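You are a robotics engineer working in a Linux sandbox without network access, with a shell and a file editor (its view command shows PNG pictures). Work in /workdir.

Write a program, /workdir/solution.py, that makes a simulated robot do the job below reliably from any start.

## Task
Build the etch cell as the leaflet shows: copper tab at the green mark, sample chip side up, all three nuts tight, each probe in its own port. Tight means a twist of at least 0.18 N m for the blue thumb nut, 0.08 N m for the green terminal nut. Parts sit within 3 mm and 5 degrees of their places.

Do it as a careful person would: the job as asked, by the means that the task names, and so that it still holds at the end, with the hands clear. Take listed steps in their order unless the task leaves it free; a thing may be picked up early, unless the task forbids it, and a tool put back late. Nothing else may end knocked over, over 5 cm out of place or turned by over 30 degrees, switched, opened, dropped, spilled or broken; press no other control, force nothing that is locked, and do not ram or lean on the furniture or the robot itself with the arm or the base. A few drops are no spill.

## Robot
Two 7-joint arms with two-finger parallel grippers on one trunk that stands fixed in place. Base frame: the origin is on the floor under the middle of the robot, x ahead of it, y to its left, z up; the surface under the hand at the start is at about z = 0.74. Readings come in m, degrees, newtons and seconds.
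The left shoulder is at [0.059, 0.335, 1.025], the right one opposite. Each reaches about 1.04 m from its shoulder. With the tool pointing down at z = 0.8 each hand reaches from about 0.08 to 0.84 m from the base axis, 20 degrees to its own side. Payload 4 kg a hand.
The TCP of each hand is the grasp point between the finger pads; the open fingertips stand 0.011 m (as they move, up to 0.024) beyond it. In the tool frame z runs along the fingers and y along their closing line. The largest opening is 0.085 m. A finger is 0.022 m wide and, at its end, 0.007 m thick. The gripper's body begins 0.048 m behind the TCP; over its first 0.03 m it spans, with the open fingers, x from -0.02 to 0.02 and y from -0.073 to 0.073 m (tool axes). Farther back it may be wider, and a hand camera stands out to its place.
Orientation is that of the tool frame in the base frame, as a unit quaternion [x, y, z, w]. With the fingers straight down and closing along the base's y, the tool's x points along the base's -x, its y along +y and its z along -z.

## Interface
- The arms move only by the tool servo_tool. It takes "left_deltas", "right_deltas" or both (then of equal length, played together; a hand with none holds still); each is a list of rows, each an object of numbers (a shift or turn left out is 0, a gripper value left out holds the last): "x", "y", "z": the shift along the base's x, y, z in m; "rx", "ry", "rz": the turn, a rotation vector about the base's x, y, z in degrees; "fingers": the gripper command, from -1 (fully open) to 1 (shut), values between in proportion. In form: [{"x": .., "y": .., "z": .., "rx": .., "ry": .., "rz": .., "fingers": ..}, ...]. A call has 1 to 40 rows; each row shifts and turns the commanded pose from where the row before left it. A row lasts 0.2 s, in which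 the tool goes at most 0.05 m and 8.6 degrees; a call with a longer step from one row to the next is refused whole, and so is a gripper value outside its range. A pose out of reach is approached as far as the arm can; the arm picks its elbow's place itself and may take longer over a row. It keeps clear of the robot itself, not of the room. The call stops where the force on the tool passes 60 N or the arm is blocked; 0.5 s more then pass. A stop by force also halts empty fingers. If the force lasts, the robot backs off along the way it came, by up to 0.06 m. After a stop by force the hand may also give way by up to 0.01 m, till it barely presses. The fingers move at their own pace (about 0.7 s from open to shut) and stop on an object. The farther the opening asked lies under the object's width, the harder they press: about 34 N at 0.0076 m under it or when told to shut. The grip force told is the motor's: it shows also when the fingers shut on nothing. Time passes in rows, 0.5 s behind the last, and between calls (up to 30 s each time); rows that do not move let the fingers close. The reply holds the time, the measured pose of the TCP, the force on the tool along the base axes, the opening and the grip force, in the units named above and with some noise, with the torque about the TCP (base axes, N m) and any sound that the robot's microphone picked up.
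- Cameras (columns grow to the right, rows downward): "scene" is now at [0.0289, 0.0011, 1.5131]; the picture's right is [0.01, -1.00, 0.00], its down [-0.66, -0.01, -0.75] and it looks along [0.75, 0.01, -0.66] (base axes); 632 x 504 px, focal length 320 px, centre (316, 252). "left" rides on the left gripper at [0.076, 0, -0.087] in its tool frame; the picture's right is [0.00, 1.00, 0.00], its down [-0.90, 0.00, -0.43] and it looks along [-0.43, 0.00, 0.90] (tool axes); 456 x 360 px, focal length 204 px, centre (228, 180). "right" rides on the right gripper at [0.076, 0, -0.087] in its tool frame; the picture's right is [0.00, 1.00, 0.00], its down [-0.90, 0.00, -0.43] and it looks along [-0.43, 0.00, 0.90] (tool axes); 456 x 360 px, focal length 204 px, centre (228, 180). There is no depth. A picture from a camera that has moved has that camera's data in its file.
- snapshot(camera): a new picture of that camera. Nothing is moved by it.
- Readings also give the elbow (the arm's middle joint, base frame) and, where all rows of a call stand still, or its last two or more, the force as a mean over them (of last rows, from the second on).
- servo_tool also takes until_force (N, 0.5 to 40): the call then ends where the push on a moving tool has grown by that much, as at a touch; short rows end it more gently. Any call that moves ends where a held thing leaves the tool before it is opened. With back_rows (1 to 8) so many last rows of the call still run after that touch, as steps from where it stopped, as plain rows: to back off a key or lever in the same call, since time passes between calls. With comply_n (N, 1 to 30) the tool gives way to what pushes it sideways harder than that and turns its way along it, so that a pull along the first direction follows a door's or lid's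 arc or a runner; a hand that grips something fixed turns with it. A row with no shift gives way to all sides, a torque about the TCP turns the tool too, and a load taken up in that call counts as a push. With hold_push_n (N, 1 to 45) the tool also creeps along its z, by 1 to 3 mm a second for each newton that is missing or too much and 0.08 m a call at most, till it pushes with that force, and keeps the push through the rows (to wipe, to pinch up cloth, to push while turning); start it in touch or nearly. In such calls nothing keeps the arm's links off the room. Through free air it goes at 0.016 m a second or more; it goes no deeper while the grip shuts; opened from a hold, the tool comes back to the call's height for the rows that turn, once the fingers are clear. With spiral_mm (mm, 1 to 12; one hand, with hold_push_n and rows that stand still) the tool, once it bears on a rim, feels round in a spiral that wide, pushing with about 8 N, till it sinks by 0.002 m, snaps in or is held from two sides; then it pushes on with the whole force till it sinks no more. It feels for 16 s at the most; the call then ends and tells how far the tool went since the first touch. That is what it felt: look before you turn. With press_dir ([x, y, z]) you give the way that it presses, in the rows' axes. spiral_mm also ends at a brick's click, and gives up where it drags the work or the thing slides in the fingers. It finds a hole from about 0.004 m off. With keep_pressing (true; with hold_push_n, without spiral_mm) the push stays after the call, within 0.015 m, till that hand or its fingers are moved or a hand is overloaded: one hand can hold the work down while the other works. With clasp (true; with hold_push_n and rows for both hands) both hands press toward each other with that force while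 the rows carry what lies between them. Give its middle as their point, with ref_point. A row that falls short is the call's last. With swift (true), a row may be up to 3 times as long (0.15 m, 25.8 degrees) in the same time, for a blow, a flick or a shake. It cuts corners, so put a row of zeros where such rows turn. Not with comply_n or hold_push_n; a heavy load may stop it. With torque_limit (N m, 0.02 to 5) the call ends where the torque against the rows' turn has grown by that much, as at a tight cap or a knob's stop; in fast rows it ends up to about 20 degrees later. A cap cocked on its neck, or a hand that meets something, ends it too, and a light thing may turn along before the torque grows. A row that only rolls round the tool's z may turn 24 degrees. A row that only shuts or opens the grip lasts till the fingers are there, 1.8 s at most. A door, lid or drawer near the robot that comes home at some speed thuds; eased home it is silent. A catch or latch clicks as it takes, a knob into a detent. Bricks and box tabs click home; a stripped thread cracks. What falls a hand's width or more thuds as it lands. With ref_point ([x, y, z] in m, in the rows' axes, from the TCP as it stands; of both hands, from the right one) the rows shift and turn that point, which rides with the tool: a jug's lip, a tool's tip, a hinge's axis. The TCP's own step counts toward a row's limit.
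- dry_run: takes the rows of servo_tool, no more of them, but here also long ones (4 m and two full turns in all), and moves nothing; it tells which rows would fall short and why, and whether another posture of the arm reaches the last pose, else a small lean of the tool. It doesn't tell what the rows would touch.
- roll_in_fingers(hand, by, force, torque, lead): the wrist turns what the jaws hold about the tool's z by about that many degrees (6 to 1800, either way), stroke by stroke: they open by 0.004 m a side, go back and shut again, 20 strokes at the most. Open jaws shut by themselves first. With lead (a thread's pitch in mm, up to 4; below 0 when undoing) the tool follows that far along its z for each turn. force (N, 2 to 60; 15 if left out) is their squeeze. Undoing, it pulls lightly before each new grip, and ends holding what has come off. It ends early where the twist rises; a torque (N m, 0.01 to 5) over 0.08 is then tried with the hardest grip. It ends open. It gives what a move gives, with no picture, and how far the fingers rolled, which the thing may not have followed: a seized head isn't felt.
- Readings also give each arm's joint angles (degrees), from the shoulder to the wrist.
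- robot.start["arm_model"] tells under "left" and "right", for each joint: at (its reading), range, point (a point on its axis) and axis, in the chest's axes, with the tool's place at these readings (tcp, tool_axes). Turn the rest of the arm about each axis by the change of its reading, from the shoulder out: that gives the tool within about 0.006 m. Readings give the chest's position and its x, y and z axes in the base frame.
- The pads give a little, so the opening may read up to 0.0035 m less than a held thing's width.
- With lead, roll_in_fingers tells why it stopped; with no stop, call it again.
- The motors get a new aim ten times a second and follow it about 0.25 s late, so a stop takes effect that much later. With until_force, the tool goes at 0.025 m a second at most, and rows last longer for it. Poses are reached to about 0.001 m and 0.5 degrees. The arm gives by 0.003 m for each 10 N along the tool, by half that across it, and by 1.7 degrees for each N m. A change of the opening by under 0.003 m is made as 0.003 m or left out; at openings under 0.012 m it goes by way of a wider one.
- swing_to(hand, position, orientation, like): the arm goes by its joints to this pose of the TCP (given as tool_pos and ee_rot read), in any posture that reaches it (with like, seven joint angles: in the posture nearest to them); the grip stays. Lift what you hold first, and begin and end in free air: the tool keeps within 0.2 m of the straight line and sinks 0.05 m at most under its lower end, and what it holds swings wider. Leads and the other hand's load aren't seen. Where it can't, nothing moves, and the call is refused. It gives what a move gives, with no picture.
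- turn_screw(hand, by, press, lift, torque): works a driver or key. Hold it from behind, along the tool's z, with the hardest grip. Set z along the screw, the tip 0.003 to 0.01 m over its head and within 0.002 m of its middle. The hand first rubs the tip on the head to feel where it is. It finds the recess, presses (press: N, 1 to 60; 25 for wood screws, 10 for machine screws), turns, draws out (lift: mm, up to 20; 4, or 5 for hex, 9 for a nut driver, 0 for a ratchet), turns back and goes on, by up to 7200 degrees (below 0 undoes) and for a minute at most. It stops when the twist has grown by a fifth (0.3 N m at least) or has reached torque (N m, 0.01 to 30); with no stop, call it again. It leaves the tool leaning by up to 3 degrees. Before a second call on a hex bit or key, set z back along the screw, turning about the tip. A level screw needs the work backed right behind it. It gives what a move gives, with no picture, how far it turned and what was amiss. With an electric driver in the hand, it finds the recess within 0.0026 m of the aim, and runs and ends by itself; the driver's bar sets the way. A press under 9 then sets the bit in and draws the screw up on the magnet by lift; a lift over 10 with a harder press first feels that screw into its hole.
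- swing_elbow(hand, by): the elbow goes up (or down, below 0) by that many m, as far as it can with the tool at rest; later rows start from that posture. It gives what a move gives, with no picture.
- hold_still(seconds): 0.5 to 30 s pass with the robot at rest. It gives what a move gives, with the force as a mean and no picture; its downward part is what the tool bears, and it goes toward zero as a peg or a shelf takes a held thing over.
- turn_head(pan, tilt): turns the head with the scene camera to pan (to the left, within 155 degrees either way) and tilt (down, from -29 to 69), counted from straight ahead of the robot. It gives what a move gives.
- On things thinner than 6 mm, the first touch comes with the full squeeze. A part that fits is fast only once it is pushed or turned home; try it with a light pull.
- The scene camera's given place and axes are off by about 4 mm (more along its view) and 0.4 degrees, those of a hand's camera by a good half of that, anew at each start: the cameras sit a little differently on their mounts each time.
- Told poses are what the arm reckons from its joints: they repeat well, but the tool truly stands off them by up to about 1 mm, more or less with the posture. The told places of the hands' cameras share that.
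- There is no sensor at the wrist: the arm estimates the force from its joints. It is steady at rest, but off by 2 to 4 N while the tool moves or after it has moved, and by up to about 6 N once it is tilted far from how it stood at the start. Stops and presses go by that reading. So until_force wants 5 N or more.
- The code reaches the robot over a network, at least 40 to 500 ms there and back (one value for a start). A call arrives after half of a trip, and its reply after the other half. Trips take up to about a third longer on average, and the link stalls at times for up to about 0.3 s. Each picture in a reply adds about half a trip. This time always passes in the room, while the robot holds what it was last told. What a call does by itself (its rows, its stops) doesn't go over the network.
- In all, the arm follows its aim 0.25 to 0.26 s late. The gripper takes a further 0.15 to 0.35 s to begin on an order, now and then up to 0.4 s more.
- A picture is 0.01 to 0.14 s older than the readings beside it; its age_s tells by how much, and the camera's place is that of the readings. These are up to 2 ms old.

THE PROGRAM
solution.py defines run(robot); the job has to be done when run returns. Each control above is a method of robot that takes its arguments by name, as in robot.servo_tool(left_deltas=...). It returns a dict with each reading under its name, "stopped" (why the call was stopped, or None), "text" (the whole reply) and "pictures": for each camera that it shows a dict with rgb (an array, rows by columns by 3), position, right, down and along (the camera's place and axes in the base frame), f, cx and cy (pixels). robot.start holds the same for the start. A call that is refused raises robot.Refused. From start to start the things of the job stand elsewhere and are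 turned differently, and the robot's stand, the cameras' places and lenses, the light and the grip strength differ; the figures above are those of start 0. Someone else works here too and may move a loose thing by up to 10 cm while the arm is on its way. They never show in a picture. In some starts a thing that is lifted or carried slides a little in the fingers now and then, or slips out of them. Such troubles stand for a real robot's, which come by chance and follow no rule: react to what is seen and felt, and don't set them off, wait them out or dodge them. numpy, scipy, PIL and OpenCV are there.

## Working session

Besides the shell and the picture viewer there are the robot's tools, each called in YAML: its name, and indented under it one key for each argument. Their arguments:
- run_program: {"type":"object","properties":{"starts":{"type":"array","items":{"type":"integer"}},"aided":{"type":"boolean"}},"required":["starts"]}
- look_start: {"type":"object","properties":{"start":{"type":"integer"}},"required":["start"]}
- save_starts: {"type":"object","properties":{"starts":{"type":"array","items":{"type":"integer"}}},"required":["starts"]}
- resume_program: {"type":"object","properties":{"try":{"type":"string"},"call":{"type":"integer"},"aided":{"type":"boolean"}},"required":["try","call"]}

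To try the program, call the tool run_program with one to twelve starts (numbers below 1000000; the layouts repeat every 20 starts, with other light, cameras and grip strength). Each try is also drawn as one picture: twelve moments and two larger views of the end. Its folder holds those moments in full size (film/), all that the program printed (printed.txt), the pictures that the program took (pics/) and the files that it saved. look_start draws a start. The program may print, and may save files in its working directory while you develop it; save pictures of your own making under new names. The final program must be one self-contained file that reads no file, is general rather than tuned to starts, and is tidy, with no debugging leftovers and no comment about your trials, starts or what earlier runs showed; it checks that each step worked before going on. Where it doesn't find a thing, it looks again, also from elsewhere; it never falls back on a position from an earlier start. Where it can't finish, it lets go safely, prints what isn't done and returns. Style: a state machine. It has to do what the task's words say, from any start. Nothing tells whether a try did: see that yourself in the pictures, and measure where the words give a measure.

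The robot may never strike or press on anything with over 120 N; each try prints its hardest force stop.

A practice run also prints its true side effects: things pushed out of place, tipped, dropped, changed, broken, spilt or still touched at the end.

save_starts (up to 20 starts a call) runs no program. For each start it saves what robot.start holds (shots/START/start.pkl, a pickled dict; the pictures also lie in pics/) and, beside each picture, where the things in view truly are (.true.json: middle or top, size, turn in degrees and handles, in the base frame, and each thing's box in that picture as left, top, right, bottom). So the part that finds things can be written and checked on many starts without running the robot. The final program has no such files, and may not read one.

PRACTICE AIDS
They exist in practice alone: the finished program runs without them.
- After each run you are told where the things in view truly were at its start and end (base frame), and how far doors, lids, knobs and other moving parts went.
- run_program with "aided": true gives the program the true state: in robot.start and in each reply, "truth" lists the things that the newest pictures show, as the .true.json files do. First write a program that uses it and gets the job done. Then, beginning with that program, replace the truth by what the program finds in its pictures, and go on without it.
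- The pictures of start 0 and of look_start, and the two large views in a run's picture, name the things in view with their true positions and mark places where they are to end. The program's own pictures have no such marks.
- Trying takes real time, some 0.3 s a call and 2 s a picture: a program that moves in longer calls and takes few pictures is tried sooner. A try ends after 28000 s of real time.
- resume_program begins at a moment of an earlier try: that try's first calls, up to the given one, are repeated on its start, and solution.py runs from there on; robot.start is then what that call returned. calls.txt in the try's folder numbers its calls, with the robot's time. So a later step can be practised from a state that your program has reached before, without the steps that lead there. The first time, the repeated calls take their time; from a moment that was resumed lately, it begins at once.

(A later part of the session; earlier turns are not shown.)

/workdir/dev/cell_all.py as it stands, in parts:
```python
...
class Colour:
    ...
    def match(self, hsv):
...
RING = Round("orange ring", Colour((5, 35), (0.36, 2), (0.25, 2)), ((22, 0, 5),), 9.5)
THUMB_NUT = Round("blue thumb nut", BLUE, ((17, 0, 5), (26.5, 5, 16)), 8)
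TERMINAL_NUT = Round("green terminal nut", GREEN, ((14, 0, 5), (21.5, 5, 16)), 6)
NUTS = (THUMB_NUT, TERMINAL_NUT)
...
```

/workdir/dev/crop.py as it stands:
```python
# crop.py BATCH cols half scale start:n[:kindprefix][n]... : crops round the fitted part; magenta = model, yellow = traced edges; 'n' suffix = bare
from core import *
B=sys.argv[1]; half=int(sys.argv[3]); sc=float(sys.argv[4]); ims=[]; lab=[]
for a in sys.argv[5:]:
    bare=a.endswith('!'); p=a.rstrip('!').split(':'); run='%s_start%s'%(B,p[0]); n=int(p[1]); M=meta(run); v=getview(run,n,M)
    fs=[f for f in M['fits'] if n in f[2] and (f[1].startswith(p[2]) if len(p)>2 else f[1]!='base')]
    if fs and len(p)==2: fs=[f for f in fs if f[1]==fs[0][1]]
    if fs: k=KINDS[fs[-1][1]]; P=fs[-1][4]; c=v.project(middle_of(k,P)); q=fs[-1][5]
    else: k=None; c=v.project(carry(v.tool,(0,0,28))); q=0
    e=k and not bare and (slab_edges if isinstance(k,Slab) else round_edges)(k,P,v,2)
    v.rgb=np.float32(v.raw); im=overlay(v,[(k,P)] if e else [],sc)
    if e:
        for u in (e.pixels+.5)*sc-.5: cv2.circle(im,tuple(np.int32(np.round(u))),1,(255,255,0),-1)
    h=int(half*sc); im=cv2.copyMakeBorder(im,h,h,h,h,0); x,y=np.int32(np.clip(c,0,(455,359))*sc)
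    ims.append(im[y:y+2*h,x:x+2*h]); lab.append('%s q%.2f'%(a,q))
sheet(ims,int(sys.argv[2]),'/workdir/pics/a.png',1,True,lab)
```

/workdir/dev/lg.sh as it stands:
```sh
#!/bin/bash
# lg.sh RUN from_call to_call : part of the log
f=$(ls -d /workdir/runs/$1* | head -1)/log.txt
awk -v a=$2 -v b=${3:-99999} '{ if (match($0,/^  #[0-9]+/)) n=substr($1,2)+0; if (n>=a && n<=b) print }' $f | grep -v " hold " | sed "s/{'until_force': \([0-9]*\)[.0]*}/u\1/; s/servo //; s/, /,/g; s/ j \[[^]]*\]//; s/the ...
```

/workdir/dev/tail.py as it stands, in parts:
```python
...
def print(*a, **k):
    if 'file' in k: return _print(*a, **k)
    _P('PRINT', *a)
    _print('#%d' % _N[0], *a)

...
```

```bash
cd /workdir/dev; ./lg.sh 018_start39 755 870 150 | grep -v "edge base\|dry\|open 85\|^== \(NEXT\|CHOOSE\)" | sed 's/ probe//; s/ F \[[^,]*,[^,]*,/ Fz[/' | tail -n +14
```

```text
    round black [773] q0.69 [763.3 -360.5 750.0 y-165.0 t0.0] d(-1.02 -0.15 0.00 | 0.0 0.0 0.0)
  #774 t1736 r n7 u7 pos [761.6,-360.6,826.1] Fz[1.5] open 24.3 gf 0 
  #775 t1738 r n4 u7 pos [761.5,-361.2,821.9] Fz[1.8] open 24.3 gf 0 
  #776 t1739 r n1  pos [761.3,-361.0,821.4] Fz[2.2] open 14.1 gf 23 
  #777 t1741 r n7  pos [761.2,-361.3,876.6] Fz[1.1] open 14.1 gf 23 
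    edge black [779] q1.00 [762.0 -361.1 805.2 y-165.3 t0.5] d(0.77 -0.01 -0.03 | -0.0 -0.5 -0.0)
== ALIGN black call 779 real 3628
  #780 t1748 r n25  pos [633.1,-51.1,962.9] Fz[1.9] open 14.1 gf 22 
    edge black [782] q1.00 [633.5 -50.0 891.5 y-90.2 t0.2] d(0.35 0.03 -0.00 | 0.0 -0.3 0.0)
    edge grey lid [782] q1.00 [634.6 -38.3 830.1 y-93.5 t0.0] d(0.14 0.10 -0.00 | 0.0 0.0 0.0)
  #783 t1752 r n10 u7 pos [634.4,-51.1,923.1] Fz[1.4] open 14.1 gf 23 
    edge black [785] q0.73 [634.5 -46.2 852.2 y-90.1 t2.8] d(-3.31 -0.01 0.11 | -0.0 2.9 0.0)
    edge black [785] q0.73 [634.5 -46.3 851.9 y-90.1 t3.0] d(-3.25 -0.01 -0.15 | -0.0 3.1 0.0)
    edge grey lid [785] q1.00 [634.3 -38.3 829.9 y-93.4 t0.0] d(0.34 -0.02 -0.00 | 0.0 0.0 0.1)
  #786 t1755 r n2 u7 pos [634.0,-50.7,921.4] Fz[1.6] open 14.1 gf 23 
    edge black [788] q1.00 [634.0 -46.6 850.1 y-89.6 t2.9] d(-3.57 -0.02 0.11 | -0.0 3.0 -0.0)
    edge black [788] q0.91 [634.0 -46.3 850.5 y-89.6 t2.8] d(-3.79 -0.02 0.55 | -0.0 2.9 -0.0)
    edge grey lid [788] q0.95 [634.5 -38.3 830.0 y-93.4 t0.0] d(0.00 0.03 -0.00 | 0.0 0.0 -0.0)
  #789 t1757 r n2 u7 pos [634.1,-51.3,919.8] Fz[2.6] open 14.1 gf 22 
    edge black [791] q0.92 [633.7 -47.1 848.6 y-89.9 t2.2] d(-2.82 -0.01 0.10 | -0.0 2.5 0.0)
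    edge black [791] q0.75 [633.7 -47.0 848.9 y-89.9 t2.1] d(-3.00 -0.02 0.39 | -0.0 2.5 0.0)
    edge grey lid [791] q1.00 [634.4 -38.1 829.8 y-93.5 t0.0] d(-0.19 -0.02 -0.00 | 0.0 0.0 -0.1)
  #792 t1760 r n2 u7 pos [634.2,-50.2,918.2] Fz[2.4] open 14.1 gf 22 
    edge black [794] q0.64 [634.1 -47.8 847.7 y-89.9 t1.4] d(-1.67 -0.01 0.06 | -0.0 1.6 -0.0)
    edge black [794] q0.64 [634.1 -47.7 847.9 y-89.9 t1.4] d(-1.79 -0.01 0.23 | -0.0 1.6 0.0)
    edge grey lid [794] q1.00 [634.6 -38.3 830.0 y-93.4 t0.0] d(-0.00 0.09 -0.00 | 0.0 0.0 0.2)
== INSERT black call 794 real 3657
  #795 t1763 r n8 u7 pos [634.1,-50.4,916.7] Fz[2.9] open 14.1 gf 23 STOP stopped in row 8 (right hand): force
    edge black [797] q0.64 [634.0 -48.3 845.9 y-89.9 t1.2] d(-0.94 -0.03 0.03 | -0.0 0.9 0.0)
  #798 t1766 r n4 u25 pos [634.3,-50.1,927.0] Fz[2.4] open 14.1 gf 23 
== ALIGN black call 798 real 3675
  #799 t1768 r n5  pos [634.2,-50.2,962.8] Fz[1.6] open 14.1 gf 23 
    edge black [801] q0.75 [634.3 -46.0 891.9 y-90.0 t0.2] d(-3.99 0.03 -0.28 | -0.0 0.4 0.0)
    edge black [801] q0.75 [634.3 -46.5 890.7 y-90.0 t0.7] d(-3.44 0.01 -1.44 | -0.0 0.9 0.0)
    edge grey lid [801] q1.00 [634.4 -38.2 830.0 y-93.4 t0.0] d(0.12 0.01 -0.00 | 0.0 0.0 -0.1)
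  #802 t1772 r n10 u7 pos [633.4,-51.5,923.2] Fz[2.4] open 14.1 gf 23 
    edge black [804] q0.82 [633.7 -45.6 851.1 y-89.9 t1.7] d(-3.34 -0.07 0.01 | -0.0 1.8 0.0)
    edge black [804] q0.83 [633.7 -45.7 850.8 y-89.9 t1.8] d(-3.22 -0.05 -0.28 | -0.0 1.9 0.0)
    edge grey lid [804] q1.00 [634.2 -38.4 829.9 y-93.5 t0.0] d(0.02 -0.12 -0.00 | 0.0 0.0 -0.1)
  #805 t1774 r n1 u7 pos [634.4,-52.0,924.2] Fz[3.7] open 14.1 gf 22 
    edge black [807] q0.65 [634.2 -47.4 851.3 y-90.3 t1.5] d(-1.53 -0.05 0.24 | -0.0 1.8 -0.0)
    edge black [807] q0.61 [634.2 -47.2 851.6 y-90.3 t1.4] d(-1.74 -0.07 0.58 | -0.0 1.6 -0.0)
    edge grey lid [807] q0.73 [634.1 -40.0 829.8 y-93.4 t0.0] d(1.67 -0.06 -0.00 | 0.0 0.0 0.1)
  #808 t1777 r n1 u7 pos [633.9,-54.1,921.7] Fz[3.3] open 14.1 gf 23 
    edge black [810] q0.59 [634.0 -46.5 848.9 y-90.3 t3.2] d(-4.50 -0.05 0.23 | -0.0 3.3 -0.0)
    edge black [810] q0.68 [634.0 -46.2 849.5 y-90.3 t3.3] d(-4.84 -0.03 0.79 | -0.0 3.3 0.0)
    edge grey lid [810] q0.95 [634.0 -38.6 829.7 y-93.4 t0.0] d(-1.54 -0.17 -0.00 | 0.0 0.0 -0.0)
  #811 t1779 r n2 u7 pos [633.3,-53.3,920.7] Fz[3.0] open 14.1 gf 23 
    edge black [813] q0.57 [633.6 -47.0 848.0 y-90.1 t0.4] d(-2.26 0.11 -0.32 | 0.0 0.5 0.0)
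    edge black [813] q0.57 [633.6 -47.4 847.4 y-90.1 t0.8] d(-1.93 0.11 -0.88 | -0.0 0.9 0.0)
    edge grey lid [813] q0.97 [634.1 -38.3 829.9 y-93.4 t0.0] d(-0.37 -0.07 -0.00 | 0.0 0.0 0.0)
== INSERT black call 813 real 3743
  #814 t1783 r n7 u7 pos [634.1,-54.2,916.5] Fz[2.6] open 13.4 gf 23 STOP stopped in row 7 (right hand): force
    edge black [816] q0.60 [633.0 -49.7 843.5 y-90.1 t0.3] d(0.85 0.07 0.13 | -0.0 -0.2 0.0)
  #817 t1786 r n5 u25 pos [633.5,-54.6,929.1] Fz[2.0] open 13.4 gf 23 
== ALIGN black call 817 real 3780
  #818 t1788 r n5  pos [633.5,-55.1,962.1] Fz[2.4] open 13.4 gf 23 
    edge black [820] q0.39 [633.6 -54.7 889.2 y-89.7 t3.6] d(3.58 -0.00 -0.24 | 0.0 -3.1 -0.0)
    edge black [820] q0.33 [633.6 -54.9 889.0 y-89.7 t3.7] d(3.79 -0.00 -0.38 | 0.0 -3.2 -0.0)
    edge grey lid [820] q0.99 [634.0 -38.2 829.8 y-93.4 t0.0] d(0.21 -0.02 -0.00 | 0.0 0.0 -0.0)
  #821 t1792 r n10 u7 pos [633.0,-55.1,924.8] Fz[2.1] open 13.4 gf 22 
    edge black [823] q0.69 [633.1 -51.3 852.4 y-89.8 t0.5] d(0.72 -0.03 0.01 | 0.0 -0.4 0.0)
    edge grey lid [823] q0.99 [633.8 -38.3 829.9 y-93.4 t0.0] d(-0.32 -0.08 -0.00 | 0.0 0.0 -0.0)
  #824 t1794 r n1 u7 pos [633.5,-54.8,923.1] Fz[1.7] open 13.4 gf 23 
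    edge black [826] q0.56 [633.4 -52.4 850.1 y-89.8 t1.6] d(1.88 -0.05 -0.13 | 0.0 -1.6 -0.0)
    edge black [826] q0.50 [633.5 -52.6 849.7 y-89.8 t1.7] d(2.12 -0.03 -0.49 | 0.0 -1.6 -0.0)
    edge grey lid [826] q0.97 [634.2 -38.1 829.7 y-93.4 t0.0] d(-0.22 0.04 -0.00 | 0.0 0.0 0.0)
  #827 t1797 r n1 u7 pos [633.0,-53.6,922.5] Fz[1.9] open 13.4 gf 23 
    edge black [829] q0.56 [633.2 -46.3 849.4 y-90.3 t2.7] d(-3.38 0.01 0.33 | -0.0 2.9 0.0)
    edge black [829] q0.56 [633.2 -46.3 849.2 y-90.3 t2.9] d(-3.33 0.01 0.14 | -0.0 3.1 0.0)
    edge grey lid [829] q0.98 [633.9 -37.9 829.9 y-93.4 t0.0] d(0.03 -0.07 -0.00 | 0.0 0.0 0.0)
  #830 t1799 r n2 u7 pos [633.4,-53.1,921.8] Fz[2.3] open 13.4 gf 23 
    edge black [832] q0.50 [633.3 -46.7 848.6 y-90.0 t2.4] d(-3.28 0.01 0.31 | -0.0 2.8 0.0)
    edge black [832] q0.55 [633.3 -46.8 848.5 y-90.0 t2.5] d(-3.26 0.02 0.19 | -0.0 3.0 0.0)
    edge grey lid [832] q0.95 [633.8 -38.4 829.8 y-93.4 t0.0] d(0.29 0.10 -0.00 | 0.0 0.0 0.0)
== INSERT black call 832 real 3805
  #833 t1803 r n8 u7 pos [633.6,-51.8,916.3] Fz[7.7] open 13.4 gf 23 
    edge black [835] q0.60 [633.6 -50.4 842.7 y-90.1 t1.5] d(1.58 -0.00 -0.13 | 0.0 -1.4 -0.0)
    edge black [835] q0.60 [633.6 -50.4 842.7 y-90.1 t1.6] d(1.58 -0.00 -0.09 | 0.0 -1.5 -0.0)
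  #836 t1806 r n5 u25 pos [633.4,-53.2,924.8] Fz[1.3] open 13.4 gf 22 
PRINT black: it does not go in
== RECOVER black call 836 real 3828
  #837 t1811 r n23  pos [677.9,-360.1,962.5] Fz[2.3] open 13.4 gf 22 
  #838 t1817 r n40 u7 pos [707.4,-360.7,909.8] Fz[2.8] open 13.4 gf 23 
  #839 t1821 r n13 u7 pos [713.7,-360.1,893.9] Fz[2.9] open 13.4 gf 23 
  #840 t1830 r n40 u7 pos [725.9,-359.9,862.2] Fz[2.0] open 13.4 gf 23 
  #841 t1839 r n40 u7 pos [736.4,-359.8,832.7] Fz[1.6] open 13.4 gf 23 
  #842 t1841 r n5 u7 pos [737.7,-359.8,828.9] Fz[1.8] open 13.4 gf 22 
  #843 t1842 r n1  pos [737.6,-359.8,828.9] Fz[2.0] open 23.7 gf 0 
  #844 t1844 r n4 u7 pos [736.8,-359.5,840.2] Fz[0.9] open 23.7 gf 0 
  #845 t1846 r n4  pos [709.1,-360.2,922.1] Fz[2.0] open 23.7 gf 0 
== LOCATE black call 845 real 3890
    any black [852,849] q0.52 [754.7 -354.1 749.9 y0.4 t19.3] d(12.85 4.81 -5.63 | 5.4 -18.6 1.2)
== PICK black call 853 real 3903
    plan right seat grip (-0.00 0.00 -71.88 | 0.0 0.0 0.0) take [731.9 -360.9 817.7 y-117.1 t19.3] leave [633.1 -49.9 873.7 y-89.6 t0.0]
  #854 t1860 r n1  pos [746.8,-349.2,922.1] Fz[1.8] open 24.0 gf 0 
  #855 t1863 r n10  pos [732.3,-360.8,849.4] Fz[2.4] open 24.0 gf 0 
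    round black [857] q0.49 [754.4 -352.8 749.9 y-117.1 t19.3] d(-0.96 -0.95 0.00 | -0.0 0.0 -0.0)
  #858 t1866 r n7 u7 pos [731.7,-360.9,822.2] Fz[1.5] open 24.0 gf 0 
  #859 t1868 r n4 u7 pos [731.2,-359.2,817.4] Fz[1.5] open 24.0 gf 0 
  #860 t1869 r n1  pos [731.2,-359.5,817.4] Fz[1.4] open 13.4 gf 22 
  #861 t1871 r n7  pos [731.3,-359.5,872.8] Fz[0.2] open 13.4 gf 23 
    edge black [863] q0.00 [754.0 -353.2 804.7 y-117.0 t19.5] d(0.00 -0.00 0.00 | -0.0 -0.0 -0.0)
PRINT black: it does not sit in the fingers as it should
== RECOVER black call 863 real 3922
  #864 t1875 r n8  pos [731.9,-359.2,963.6] Fz[0.9] open 13.4 gf 23 
  #865 t1883 r n40 u7 pos [732.3,-359.4,842.7] Fz[1.3] open 13.4 gf 23 
  #866 t1885 r n7 u7 pos [732.4,-359.9,822.1] Fz[2.3] open 13.4 gf 22 
  #867 t1887 r n5 u7 pos [731.5,-359.8,817.1] Fz[2.0] open 13.4 gf 23 
  #868 t1888 r n1  pos [732.0,-359.9,817.1] Fz[2.1] open 23.7 gf 0 
  #869 t1889 r n3 u7 pos [732.0,-360.6,829.3] Fz[1.1] open 23.7 gf 0 
  #870 t1891 r n5  pos [731.9,-359.9,921.2] Fz[1.6] open 23.7 gf 0 
== LOCATE black call 870 real 3950
```

```bash
cd /workdir/dev; grep -n "^== \(ALIGN\|INSERT\|PICK\|CHECK\) .*probe" ../runs/018_start20/log.txt | awk '{printf "%s %s %s; ",$2,$3,$6}'; echo; python3 crop.py 018 6 38 3.5 39:779 39:782 39:785 39:785! 39:797! 39:816! 20:765 20:768 20:771 20:774 20:777 20:780 2>&1 | tail -3
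```

```text
PICK yellow 757; ALIGN yellow 767; INSERT yellow 773; CHECK yellow 780; PICK black 796; ALIGN black 806; INSERT black 812; CHECK black 819; PICK blue 835; ALIGN blue 845; INSERT blue 851; CHECK blue 858; PICK red 874; ALIGN red 884; INSERT red 899; ALIGN red 903; INSERT red 918; ALIGN red 922; INSERT red 937; 
    d=rundir(run); p,tcp,name,opening=pickle.load(open('%s/views/%03d.pkl'%(d,n),'rb'))
                                                  ~~~~^^^^^^^^^^^^^^^^^^^^^^^^^^^^^^^^
FileNotFoundError: [Errno 2] No such file or directory: '/workdir/runs/018_start20/views/765.pkl'
```

```bash
cd /workdir/dev; python3 crop.py 018 6 38 3.5 39:779 39:782 39:785 39:785! 39:797! 39:816! 20:767 20:773! 20:812! 20:851! 20:884 20:890 ; grep -E "edge (yellow|black|blue|red) probe" ../runs/018_start20/log.txt | sed 's/ probe//;s/^ *edge//' | cut -c1-100 | head -28
```

```text
 yellow [767] q1.00 [762.4 -271.1 804.6 y-150.2 t0.4] d(0.31 -0.00 0.02 | 0.0 -0.4 0.0)
 yellow [770] q0.91 [640.4 -62.2 860.4 y-90.3 t0.8] d(-0.70 0.02 0.00 | 0.0 0.7 -0.0)
 yellow [773] q0.92 [640.6 -63.3 851.8 y-89.8 t0.5] d(0.77 -0.01 -0.01 | -0.0 -0.6 0.0)
 yellow [776] q0.83 [640.8 -63.1 838.6 y-89.8 t0.6] d(0.12 -0.01 0.00 | 0.0 -0.1 0.0)
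 yellow [785, 788] q0.98 [640.6 -63.2 801.7 y-90.8 t0.4] d(0.15 -0.05 -0.25 | 0.1 -0.4 -0.0)
 black [806] q0.82 [762.5 -359.8 805.4 y-164.6 t0.3] d(0.62 -0.00 -0.01 | 0.0 -0.5 -0.0)
 black [809] q1.00 [640.5 -40.3 891.8 y-90.2 t0.2] d(0.32 -0.00 -0.00 | 0.0 -0.3 0.0)
 black [812] q0.73 [640.9 -40.0 852.4 y-89.8 t0.3] d(-0.20 0.01 0.02 | 0.0 0.0 0.0)
 black [815] q0.82 [640.7 -40.0 839.0 y-90.1 t0.1] d(0.33 -0.01 -0.01 | -0.0 -0.2 0.0)
 black [824, 827] q1.00 [640.4 -40.3 801.3 y-90.7 t0.1] d(0.34 0.03 -0.76 | -0.1 0.1 -0.0)
 blue [845] q1.00 [762.1 -228.7 804.3 y-134.9 t0.3] d(0.27 0.01 -0.00 | -0.0 -0.3 0.0)
 blue [848] q1.00 [640.5 -17.0 891.7 y-90.2 t0.2] d(0.19 0.05 0.00 | -0.0 -0.2 0.0)
 blue [851] q1.00 [640.7 -17.1 852.1 y-90.2 t0.1] d(-0.20 0.01 -0.00 | 0.0 0.2 -0.0)
 blue [854] q0.87 [640.9 -16.5 839.1 y-90.2 t0.3] d(0.20 0.00 0.01 | -0.0 -0.2 -0.0)
 blue [863, 866] q0.98 [641.0 -17.1 801.6 y-90.6 t0.5] d(0.35 -0.07 -0.69 | 0.0 -0.5 0.0)
 red [884] q1.00 [762.1 -316.9 804.7 y-134.9 t0.4] d(0.59 0.00 -0.04 | -0.0 -0.3 -0.0)
 red [887] q1.00 [641.0 6.0 891.8 y-90.4 t0.0] d(0.31 0.01 -0.02 | 0.0 -0.2 0.0)
 red [890] q0.71 [640.9 8.4 851.8 y-89.9 t1.9] d(-2.14 -0.02 0.06 | -0.0 1.9 0.0)
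 red [890] q0.71 [640.9 8.4 851.1 y-89.9 t2.3] d(-2.10 -0.02 -0.65 | -0.0 2.3 0.0)
 red [893] q0.75 [641.5 9.0 850.5 y-89.9 t1.9] d(-2.00 -0.01 0.04 | -0.0 1.7 0.0)
 red [893] q0.75 [641.5 8.8 850.0 y-89.9 t2.1] d(-1.81 -0.01 -0.53 | -0.0 1.9 0.0)
 red [896] q0.73 [640.6 8.5 849.3 y-89.9 t2.0] d(-2.42 -0.01 0.04 | -0.0 2.1 0.0)
 red [896] q0.73 [640.6 8.5 849.1 y-89.9 t2.2] d(-2.38 -0.00 -0.17 | -0.0 2.3 0.0)
 red [899] q0.73 [640.7 8.1 848.2 y-90.0 t1.2] d(-1.46 -0.01 0.02 | -0.0 1.1 0.0)
 red [902] q0.55 [641.3 6.4 843.7 y-90.0 t0.3] d(-0.03 0.01 -0.01 | -0.0 0.3 0.0)
 red [906] q0.64 [641.3 6.1 892.0 y-90.0 t0.4] d(0.63 -0.01 0.02 | 0.0 -0.7 -0.0)
 red [909] q0.91 [641.0 9.5 852.2 y-90.4 t3.3] d(-3.59 0.00 0.08 | -0.0 3.2 0.0)
 red [909] q0.92 [641.0 9.6 852.0 y-90.4 t3.5] d(-3.63 0.01 -0.05 | -0.0 3.4 0.0)
```

View /workdir/pics/a.png

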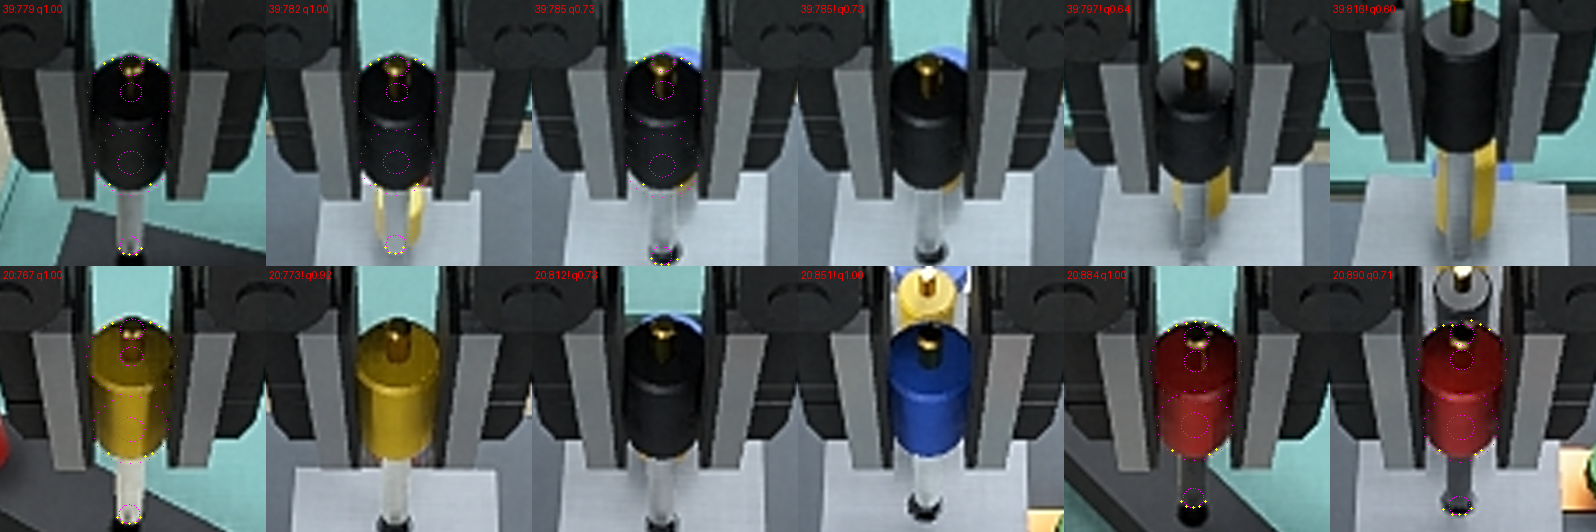

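```bash
cd /workdir/dev; cat > slides.py <<'E'
# slides.py BATCH : in-hand fits that moved by over 1 mm or 1 degree, or have a low quality
import sys,re,glob
for d in sorted(glob.glob('/workdir/runs/%s_*'%sys.argv[1])):
    state=kind=''; out=[]
    for l in open(d+'/log.txt'):
        m=re.match(r'== (\w+) (.*) call',l)
        if m: state,kind=m.groups(); continue
        m=re.match(r'    edge (.*) \[(\d+)\] q([\d.]+) .* d\((.*)\|(.*)\)',l)
        if m and m[1]==kind and state in('PICK','ALIGN','INSERT','SET_DOWN') and not any(k in kind for k in sys.argv[2:]):
            v=[float(x) for x in (m[4]+m[5]).split()]
            if max(map(abs,v))>1 or float(m[3])<.8: out.append('%s %s %s q%s %s'%(kind[:6],state[:2],m[2],m[3],' '.join('%.1f'%x for x in v)))
    print(d[-7:],' ; '.join(out))
E
python3 slides.py 018 probe chip; ./lg.sh 018_start20 300 327 140 | grep -v "edge base\|dry" | tail -22
```

```text
start20 green  PI 511 q1.00 1.2 0.0 0.5 0.0 -0.0 -0.0 ; grey l AL 725 q0.87 1.2 0.1 0.9 -0.3 0.2 0.0 ; grey l AL 728 q0.77 -0.4 0.0 -0.3 0.1 -0.0 -0.0
start21 copper AL 75 q1.00 -0.6 0.2 -3.7 0.8 4.6 0.0 ; green  PI 701 q0.96 0.0 -0.2 -1.1 -0.0 0.0 0.0 ; green  SE 704 q0.60 -0.0 -0.1 0.1 0.0 -0.0 0.0 ; green  PI 728 q0.45 0.0 -0.0 -2.2 -0.0 -0.0 0.0 ; green  PI 728 q1.00 4.1 0.0 -0.5 0.0 -8.7 0.0 ; green  SE 731 q0.81 0.2 0.0 1.5 0.0 -0.0 0.0 ; green  SE 731 q0.96 0.9 -0.0 2.0 0.0 -3.8 0.0
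start22 
start23 
start25 
start26 
start35 
start39 grey l AL 702 q0.89 2.0 -0.0 1.1 -0.1 0.8 -0.1 ; grey l AL 705 q0.84 -1.4 -0.0 -0.7 -0.3 -0.5 0.1
== CHOOSE orange ring call 306 real 605
== PICK orange ring call 307 real 606
    plan right seat grip (-0.00 0.00 -24.74 | 0.0 0.0 0.0) take [600.6 -378.5 772.7 y-120.0 t0.0] leave [638.7 -115.2 817.8 y-90.0 t0.0]
  #308 t495 r n1  pos [601.1,-368.7,882.3] F [-0.8,2.4,-0.5] open 31.9 gf 0 
  #309 t498 r n11  pos [600.7,-378.3,805.7] F [0.0,1.2,0.6] open 31.9 gf 0 
    round orange ring [311] q0.87 [600.4 -378.2 748.0 y-120.0 t0.0] d(-0.15 -0.28 0.00 | 0.0 0.0 0.0)
  #312 t501 r n7 u7 pos [600.3,-378.9,778.6] F [-0.2,0.9,1.4] open 31.9 gf 0 
  #313 t503 r n4 u7 pos [600.5,-377.8,773.6] F [-1.4,1.0,0.4] open 31.9 gf 0 
  #314 t504 r n1  pos [600.5,-377.8,773.7] F [-1.4,1.1,0.5] open 22.0 gf 38 
  #315 t506 r n7  pos [600.5,-377.6,829.3] F [-0.8,1.0,-2.0] open 22.0 gf 38 
    edge orange ring [317] q1.00 [599.9 -378.0 803.0 y-119.9 t0.1] d(-0.00 0.02 0.00 | -0.0 0.0 0.0)
== ALIGN orange ring call 317 real 622
  #318 t512 r n20  pos [638.7,-114.7,882.1] F [-0.2,1.3,-0.7] open 22.0 gf 37 
    edge orange ring [320] q1.00 [638.8 -115.5 856.6 y-90.3 t0.2] d(-0.01 0.00 0.00 | -0.0 -0.0 -0.0)
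  #321 t516 r n9 u7 pos [639.5,-114.1,849.2] F [-0.3,1.9,1.5] open 22.0 gf 38 
    edge orange ring [323] q1.00 [639.5 -114.6 824.0 y-90.3 t0.2] d(0.00 0.01 -0.00 | 0.0 0.0 0.0)
== INSERT orange ring call 323 real 635
  #324 t520 r n12 u7 pos [639.9,-113.8,841.8] F [-1.2,1.7,0.6] open 22.0 gf 38 STOP stopped in row 12 (right hand): force
    edge orange ring [326] q1.00 [640.3 -114.0 816.6 y-89.8 t0.3] d(-0.03 0.01 0.00 | 0.0 -0.0 0.0)
  #327 t523 r n4 u25 pos [639.7,-113.8,853.0] F [-1.2,0.3,-2.0] open 22.0 gf 38 
PRINT orange ring: it does not go in
== RECOVER orange ring call 327 real 649
```

```bash
cd /workdir/dev; f(){ ./lg.sh $1 $2 $3 150 | grep -v "edge base\|dry\|open 85\|^== \(NEXT\|CHOOSE\)" | sed 's/ thumb nut//; s/ terminal nut//; s/ F \[[^,]*,[^,]*,/ Fz[/; s/{.by.*}//; s/STOP stopped in row \([0-9]*\) ([a-z]* hand):/STOP\1/'; }; f 018_start21 470 484; echo ...; f 018_start21 505 665 | grep -v " servo\|n1  pos" | cut -c1-135 | awk '/roll_|rolled|==|PRINT|edge|any|round/' | head -70
```

```text
  #470 t1012 r n4 u7 pos [534.8,-381.5,776.2] Fz[2.1] open 37.3 gf 0 
  #471 t1013 r n1  pos [534.7,-381.5,776.3] Fz[2.2] open 26.0 gf 25 
  #472 t1016 r n7  pos [534.2,-381.1,831.2] Fz[-1.6] open 26.0 gf 25 
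    edge blue [474] q1.00 [534.5 -380.7 802.4 y-120.0 t0.2] d(0.05 0.01 0.00 | 0.0 -0.0 -0.0)
== ALIGN blue call 474 real 1559
  #475 t1022 r n21  pos [666.1,-115.6,880.0] Fz[-0.1] open 26.0 gf 24 
    edge blue [477] q1.00 [666.2 -115.3 852.2 y-90.1 t0.1] d(-0.01 0.00 -0.00 | 0.0 -0.0 -0.0)
  #478 t1026 r n8 u7 pos [668.1,-115.2,850.9] Fz[1.3] open 26.0 gf 25 
    edge blue [480] q1.00 [668.4 -114.4 823.0 y-90.1 t0.1] d(0.03 -0.01 0.00 | 0.0 0.0 -0.0)
== INSERT blue call 480 real 1573
  #481 t1030 r n11 u7 pos [668.3,-114.4,844.9] Fz[-0.3] open 25.3 gf 24 STOP11 force
    edge blue [483] q1.00 [668.3 -114.5 816.3 y-90.0 t0.1] d(0.61 0.01 0.00 | 0.0 -0.0 -0.0)
  #484 t1034 r n4 u25 pos [667.9,-114.3,856.1] Fz[-1.3] open 25.3 gf 25 
PRINT blue: it does not go in
== RECOVER blue call 484 real 1591
...
    edge blue [508] q1.00 [535.6 -381.5 802.4 y-119.9 t0.3] d(0.04 0.03 -0.00 | 0.0 -0.0 -0.0)
== ALIGN blue call 508 real 1645
    edge blue [511] q1.00 [667.9 -114.5 852.5 y-90.1 t0.3] d(0.01 0.01 -0.00 | 0.0 -0.0 0.0)
    edge blue [514] q1.00 [668.2 -114.2 823.9 y-90.1 t0.3] d(0.02 -0.01 -0.00 | -0.0 0.0 0.0)
    edge blue [517] q1.00 [667.2 -114.2 821.9 y-90.1 t0.3] d(0.02 0.00 -0.00 | 0.0 -0.0 -0.0)
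== INSERT blue call 517 real 1662
    edge blue [520] q1.00 [667.6 -114.2 811.6 y-90.1 t0.3] d(-0.23 -0.01 0.00 | 0.0 0.0 -0.0)
== TIGHTEN blue call 522 real 1675
  #525 t1153 roll_ r n0  pos [667.4,-114.2,830.8] Fz[1.1] open 38.4 gf 0  yaw 90 tq -0.06
      fingers rolled: 720.0 | strokes: 5
  #528 t1212 roll_ r n0  pos [667.4,-114.5,827.2] Fz[0.0] open 38.4 gf 0  yaw 90 tq -0.07
      fingers rolled: 720.0 | strokes: 5
  #531 t1280 roll_ r n0  pos [667.6,-115.3,825.3] Fz[2.4] open 38.9 gf 0 STOP the twist at the wrist r
      fingers rolled: 680.0 | strokes: 6
  #534 t1301 roll_ r n0  pos [667.1,-115.2,825.1] Fz[-0.1] open 40.5 gf 0 STOP the twist at the wrist 
      fingers rolled: 18.0 | strokes: 2
  #537 t1317 roll_ r n0  pos [667.3,-114.6,826.2] Fz[-0.1] open 40.5 gf 0 STOP the twist at the wrist 
      fingers rolled: 18.0 | strokes: 2
  #540 t1333 roll_ r n0  pos [667.2,-114.7,826.1] Fz[1.1] open 40.5 gf 0 STOP the twist at the wrist r
      fingers rolled: 22.0 | strokes: 2
  #543 t1349 roll_ r n0  pos [667.8,-113.8,826.4] Fz[1.1] open 40.5 gf 0 STOP the twist at the wrist r
      fingers rolled: 22.0 | strokes: 2
  #546 t1367 roll_ r n0  pos [667.1,-114.9,826.1] Fz[0.4] open 40.5 gf 0 STOP the twist at the wrist r
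      fingers rolled: 21.0 | strokes: 2
  #549 t1385 roll_ r n0  pos [667.1,-113.6,826.3] Fz[0.3] open 40.5 gf 0 STOP the twist at the wrist r
      fingers rolled: 44.0 | strokes: 2
  #552 t1403 roll_ r n0  pos [667.6,-114.7,825.2] Fz[1.1] open 40.5 gf 0 STOP the twist at the wrist r
      fingers rolled: 38.0 | strokes: 2
  #555 t1420 roll_ r n0  pos [667.7,-114.0,826.2] Fz[-0.5] open 40.5 gf 0 STOP the twist at the wrist 
      fingers rolled: 29.0 | strokes: 2
  #558 t1439 roll_ r n0  pos [667.7,-114.4,825.8] Fz[0.1] open 40.5 gf 0 STOP the twist at the wrist r
      fingers rolled: 38.0 | strokes: 2
  #561 t1456 roll_ r n0  pos [667.4,-114.6,825.9] Fz[0.2] open 40.5 gf 0 STOP the twist at the wrist r
      fingers rolled: 44.0 | strokes: 2
  #564 t1474 roll_ r n0  pos [667.5,-114.6,825.5] Fz[1.4] open 40.5 gf 0 STOP the twist at the wrist r
      fingers rolled: 38.0 | strokes: 2
  #567 t1492 roll_ r n0  pos [668.0,-116.0,826.3] Fz[1.3] open 40.5 gf 0 STOP the twist at the wrist r
      fingers rolled: 45.0 | strokes: 2
  #570 t1509 roll_ r n0  pos [667.2,-114.1,825.2] Fz[2.4] open 40.5 gf 0 STOP the twist at the wrist r
      fingers rolled: 38.0 | strokes: 2
  #573 t1527 roll_ r n0  pos [667.6,-115.1,825.6] Fz[-0.1] open 40.5 gf 0 STOP the twist at the wrist 
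      fingers rolled: 38.0 | strokes: 2
  #576 t1543 roll_ r n0  pos [667.6,-114.2,825.8] Fz[1.5] open 40.5 gf 0 STOP the twist at the wrist r
      fingers rolled: 30.0 | strokes: 2
  #579 t1562 roll_ r n0  pos [667.5,-114.1,826.0] Fz[0.8] open 40.5 gf 0 STOP the twist at the wrist r
      fingers rolled: 39.0 | strokes: 2
  #582 t1580 roll_ r n0  pos [667.6,-115.4,825.6] Fz[0.7] open 40.5 gf 0 STOP the twist at the wrist r
      fingers rolled: 39.0 | strokes: 2
  #585 t1598 roll_ r n0  pos [667.5,-115.4,826.5] Fz[-1.0] open 40.5 gf 0 STOP the twist at the wrist 
      fingers rolled: 45.0 | strokes: 2
  #588 t1615 roll_ r n0  pos [667.3,-114.5,825.9] Fz[0.8] open 40.5 gf 0 STOP the twist at the wrist r
      fingers rolled: 30.0 | strokes: 2
  #591 t1633 roll_ r n0  pos [667.4,-114.4,826.2] Fz[1.3] open 40.5 gf 0 STOP the twist at the wrist r
      fingers rolled: 39.0 | strokes: 2
  #594 t1651 roll_ r n0  pos [667.5,-114.7,826.4] Fz[-0.2] open 40.5 gf 0 STOP the twist at the wrist 
      fingers rolled: 45.0 | strokes: 2
  #597 t1668 roll_ r n0  pos [667.5,-115.3,826.1] Fz[0.4] open 40.5 gf 0 STOP the twist at the wrist r
      fingers rolled: 39.0 | strokes: 2
  #600 t1686 roll_ r n0  pos [667.3,-114.7,825.8] Fz[-0.6] open 40.5 gf 0 STOP the twist at the wrist 
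      fingers rolled: 39.0 | strokes: 2
  #603 t1704 roll_ r n0  pos [667.3,-114.3,825.8] Fz[1.4] open 40.5 gf 0 STOP the twist at the wrist r
      fingers rolled: 39.0 | strokes: 2
  #606 t1722 roll_ r n0  pos [667.4,-114.6,825.6] Fz[0.7] open 40.5 gf 0 STOP the twist at the wrist r
      fingers rolled: 38.0 | strokes: 2
  #609 t1738 roll_ r n0  pos [667.0,-115.0,826.0] Fz[0.9] open 40.5 gf 0 STOP the twist at the wrist r
      fingers rolled: 30.0 | strokes: 2
  #612 t1757 roll_ r n0  pos [667.7,-115.4,826.0] Fz[1.2] open 40.5 gf 0 STOP the twist at the wrist ro
      fingers rolled: 39.0 | strokes: 2
PRINT blue: it does not get tight
== RECOVER blue call 612 real 3660
```

```bash
cd /workdir; ls; wc -l src/*.py dev/*.py
```

```text
dev
pics
runs
shots
solution.py
src
start0
   377 src/a_model.py
   516 src/b_vision.py
   186 src/c_arm.py
   165 src/d_plan.py
   176 src/e_world.py
   460 src/f_job.py
  1880 dev/cell_all.py
    27 dev/cols.py
    25 dev/core.py
    16 dev/crop.py
     4 dev/ed.py
    25 dev/geo.py
    28 dev/geo2.py
    27 dev/grip.py
    11 dev/leaf.py
    17 dev/lib.py
    77 dev/meas.py
    17 dev/mock.py
    20 dev/mont.py
     3 dev/p1.py
    11 dev/p2.py
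    31 dev/pads.py
    10 dev/refit.py
    13 dev/show.py
    12 dev/slides.py
    14 dev/t1.py
    14 dev/t10.py
    16 dev/t11.py
    12 dev/t12.py
     5 dev/t2.py
    12 dev/t3.py
    12 dev/t4.py
     5 dev/t5.py
     7 dev/t6.py
    12 dev/t7.py
    24 dev/t8.py
    13 dev/t9.py
   140 dev/tail.py
    13 dev/zoom.py
  4433 total
```

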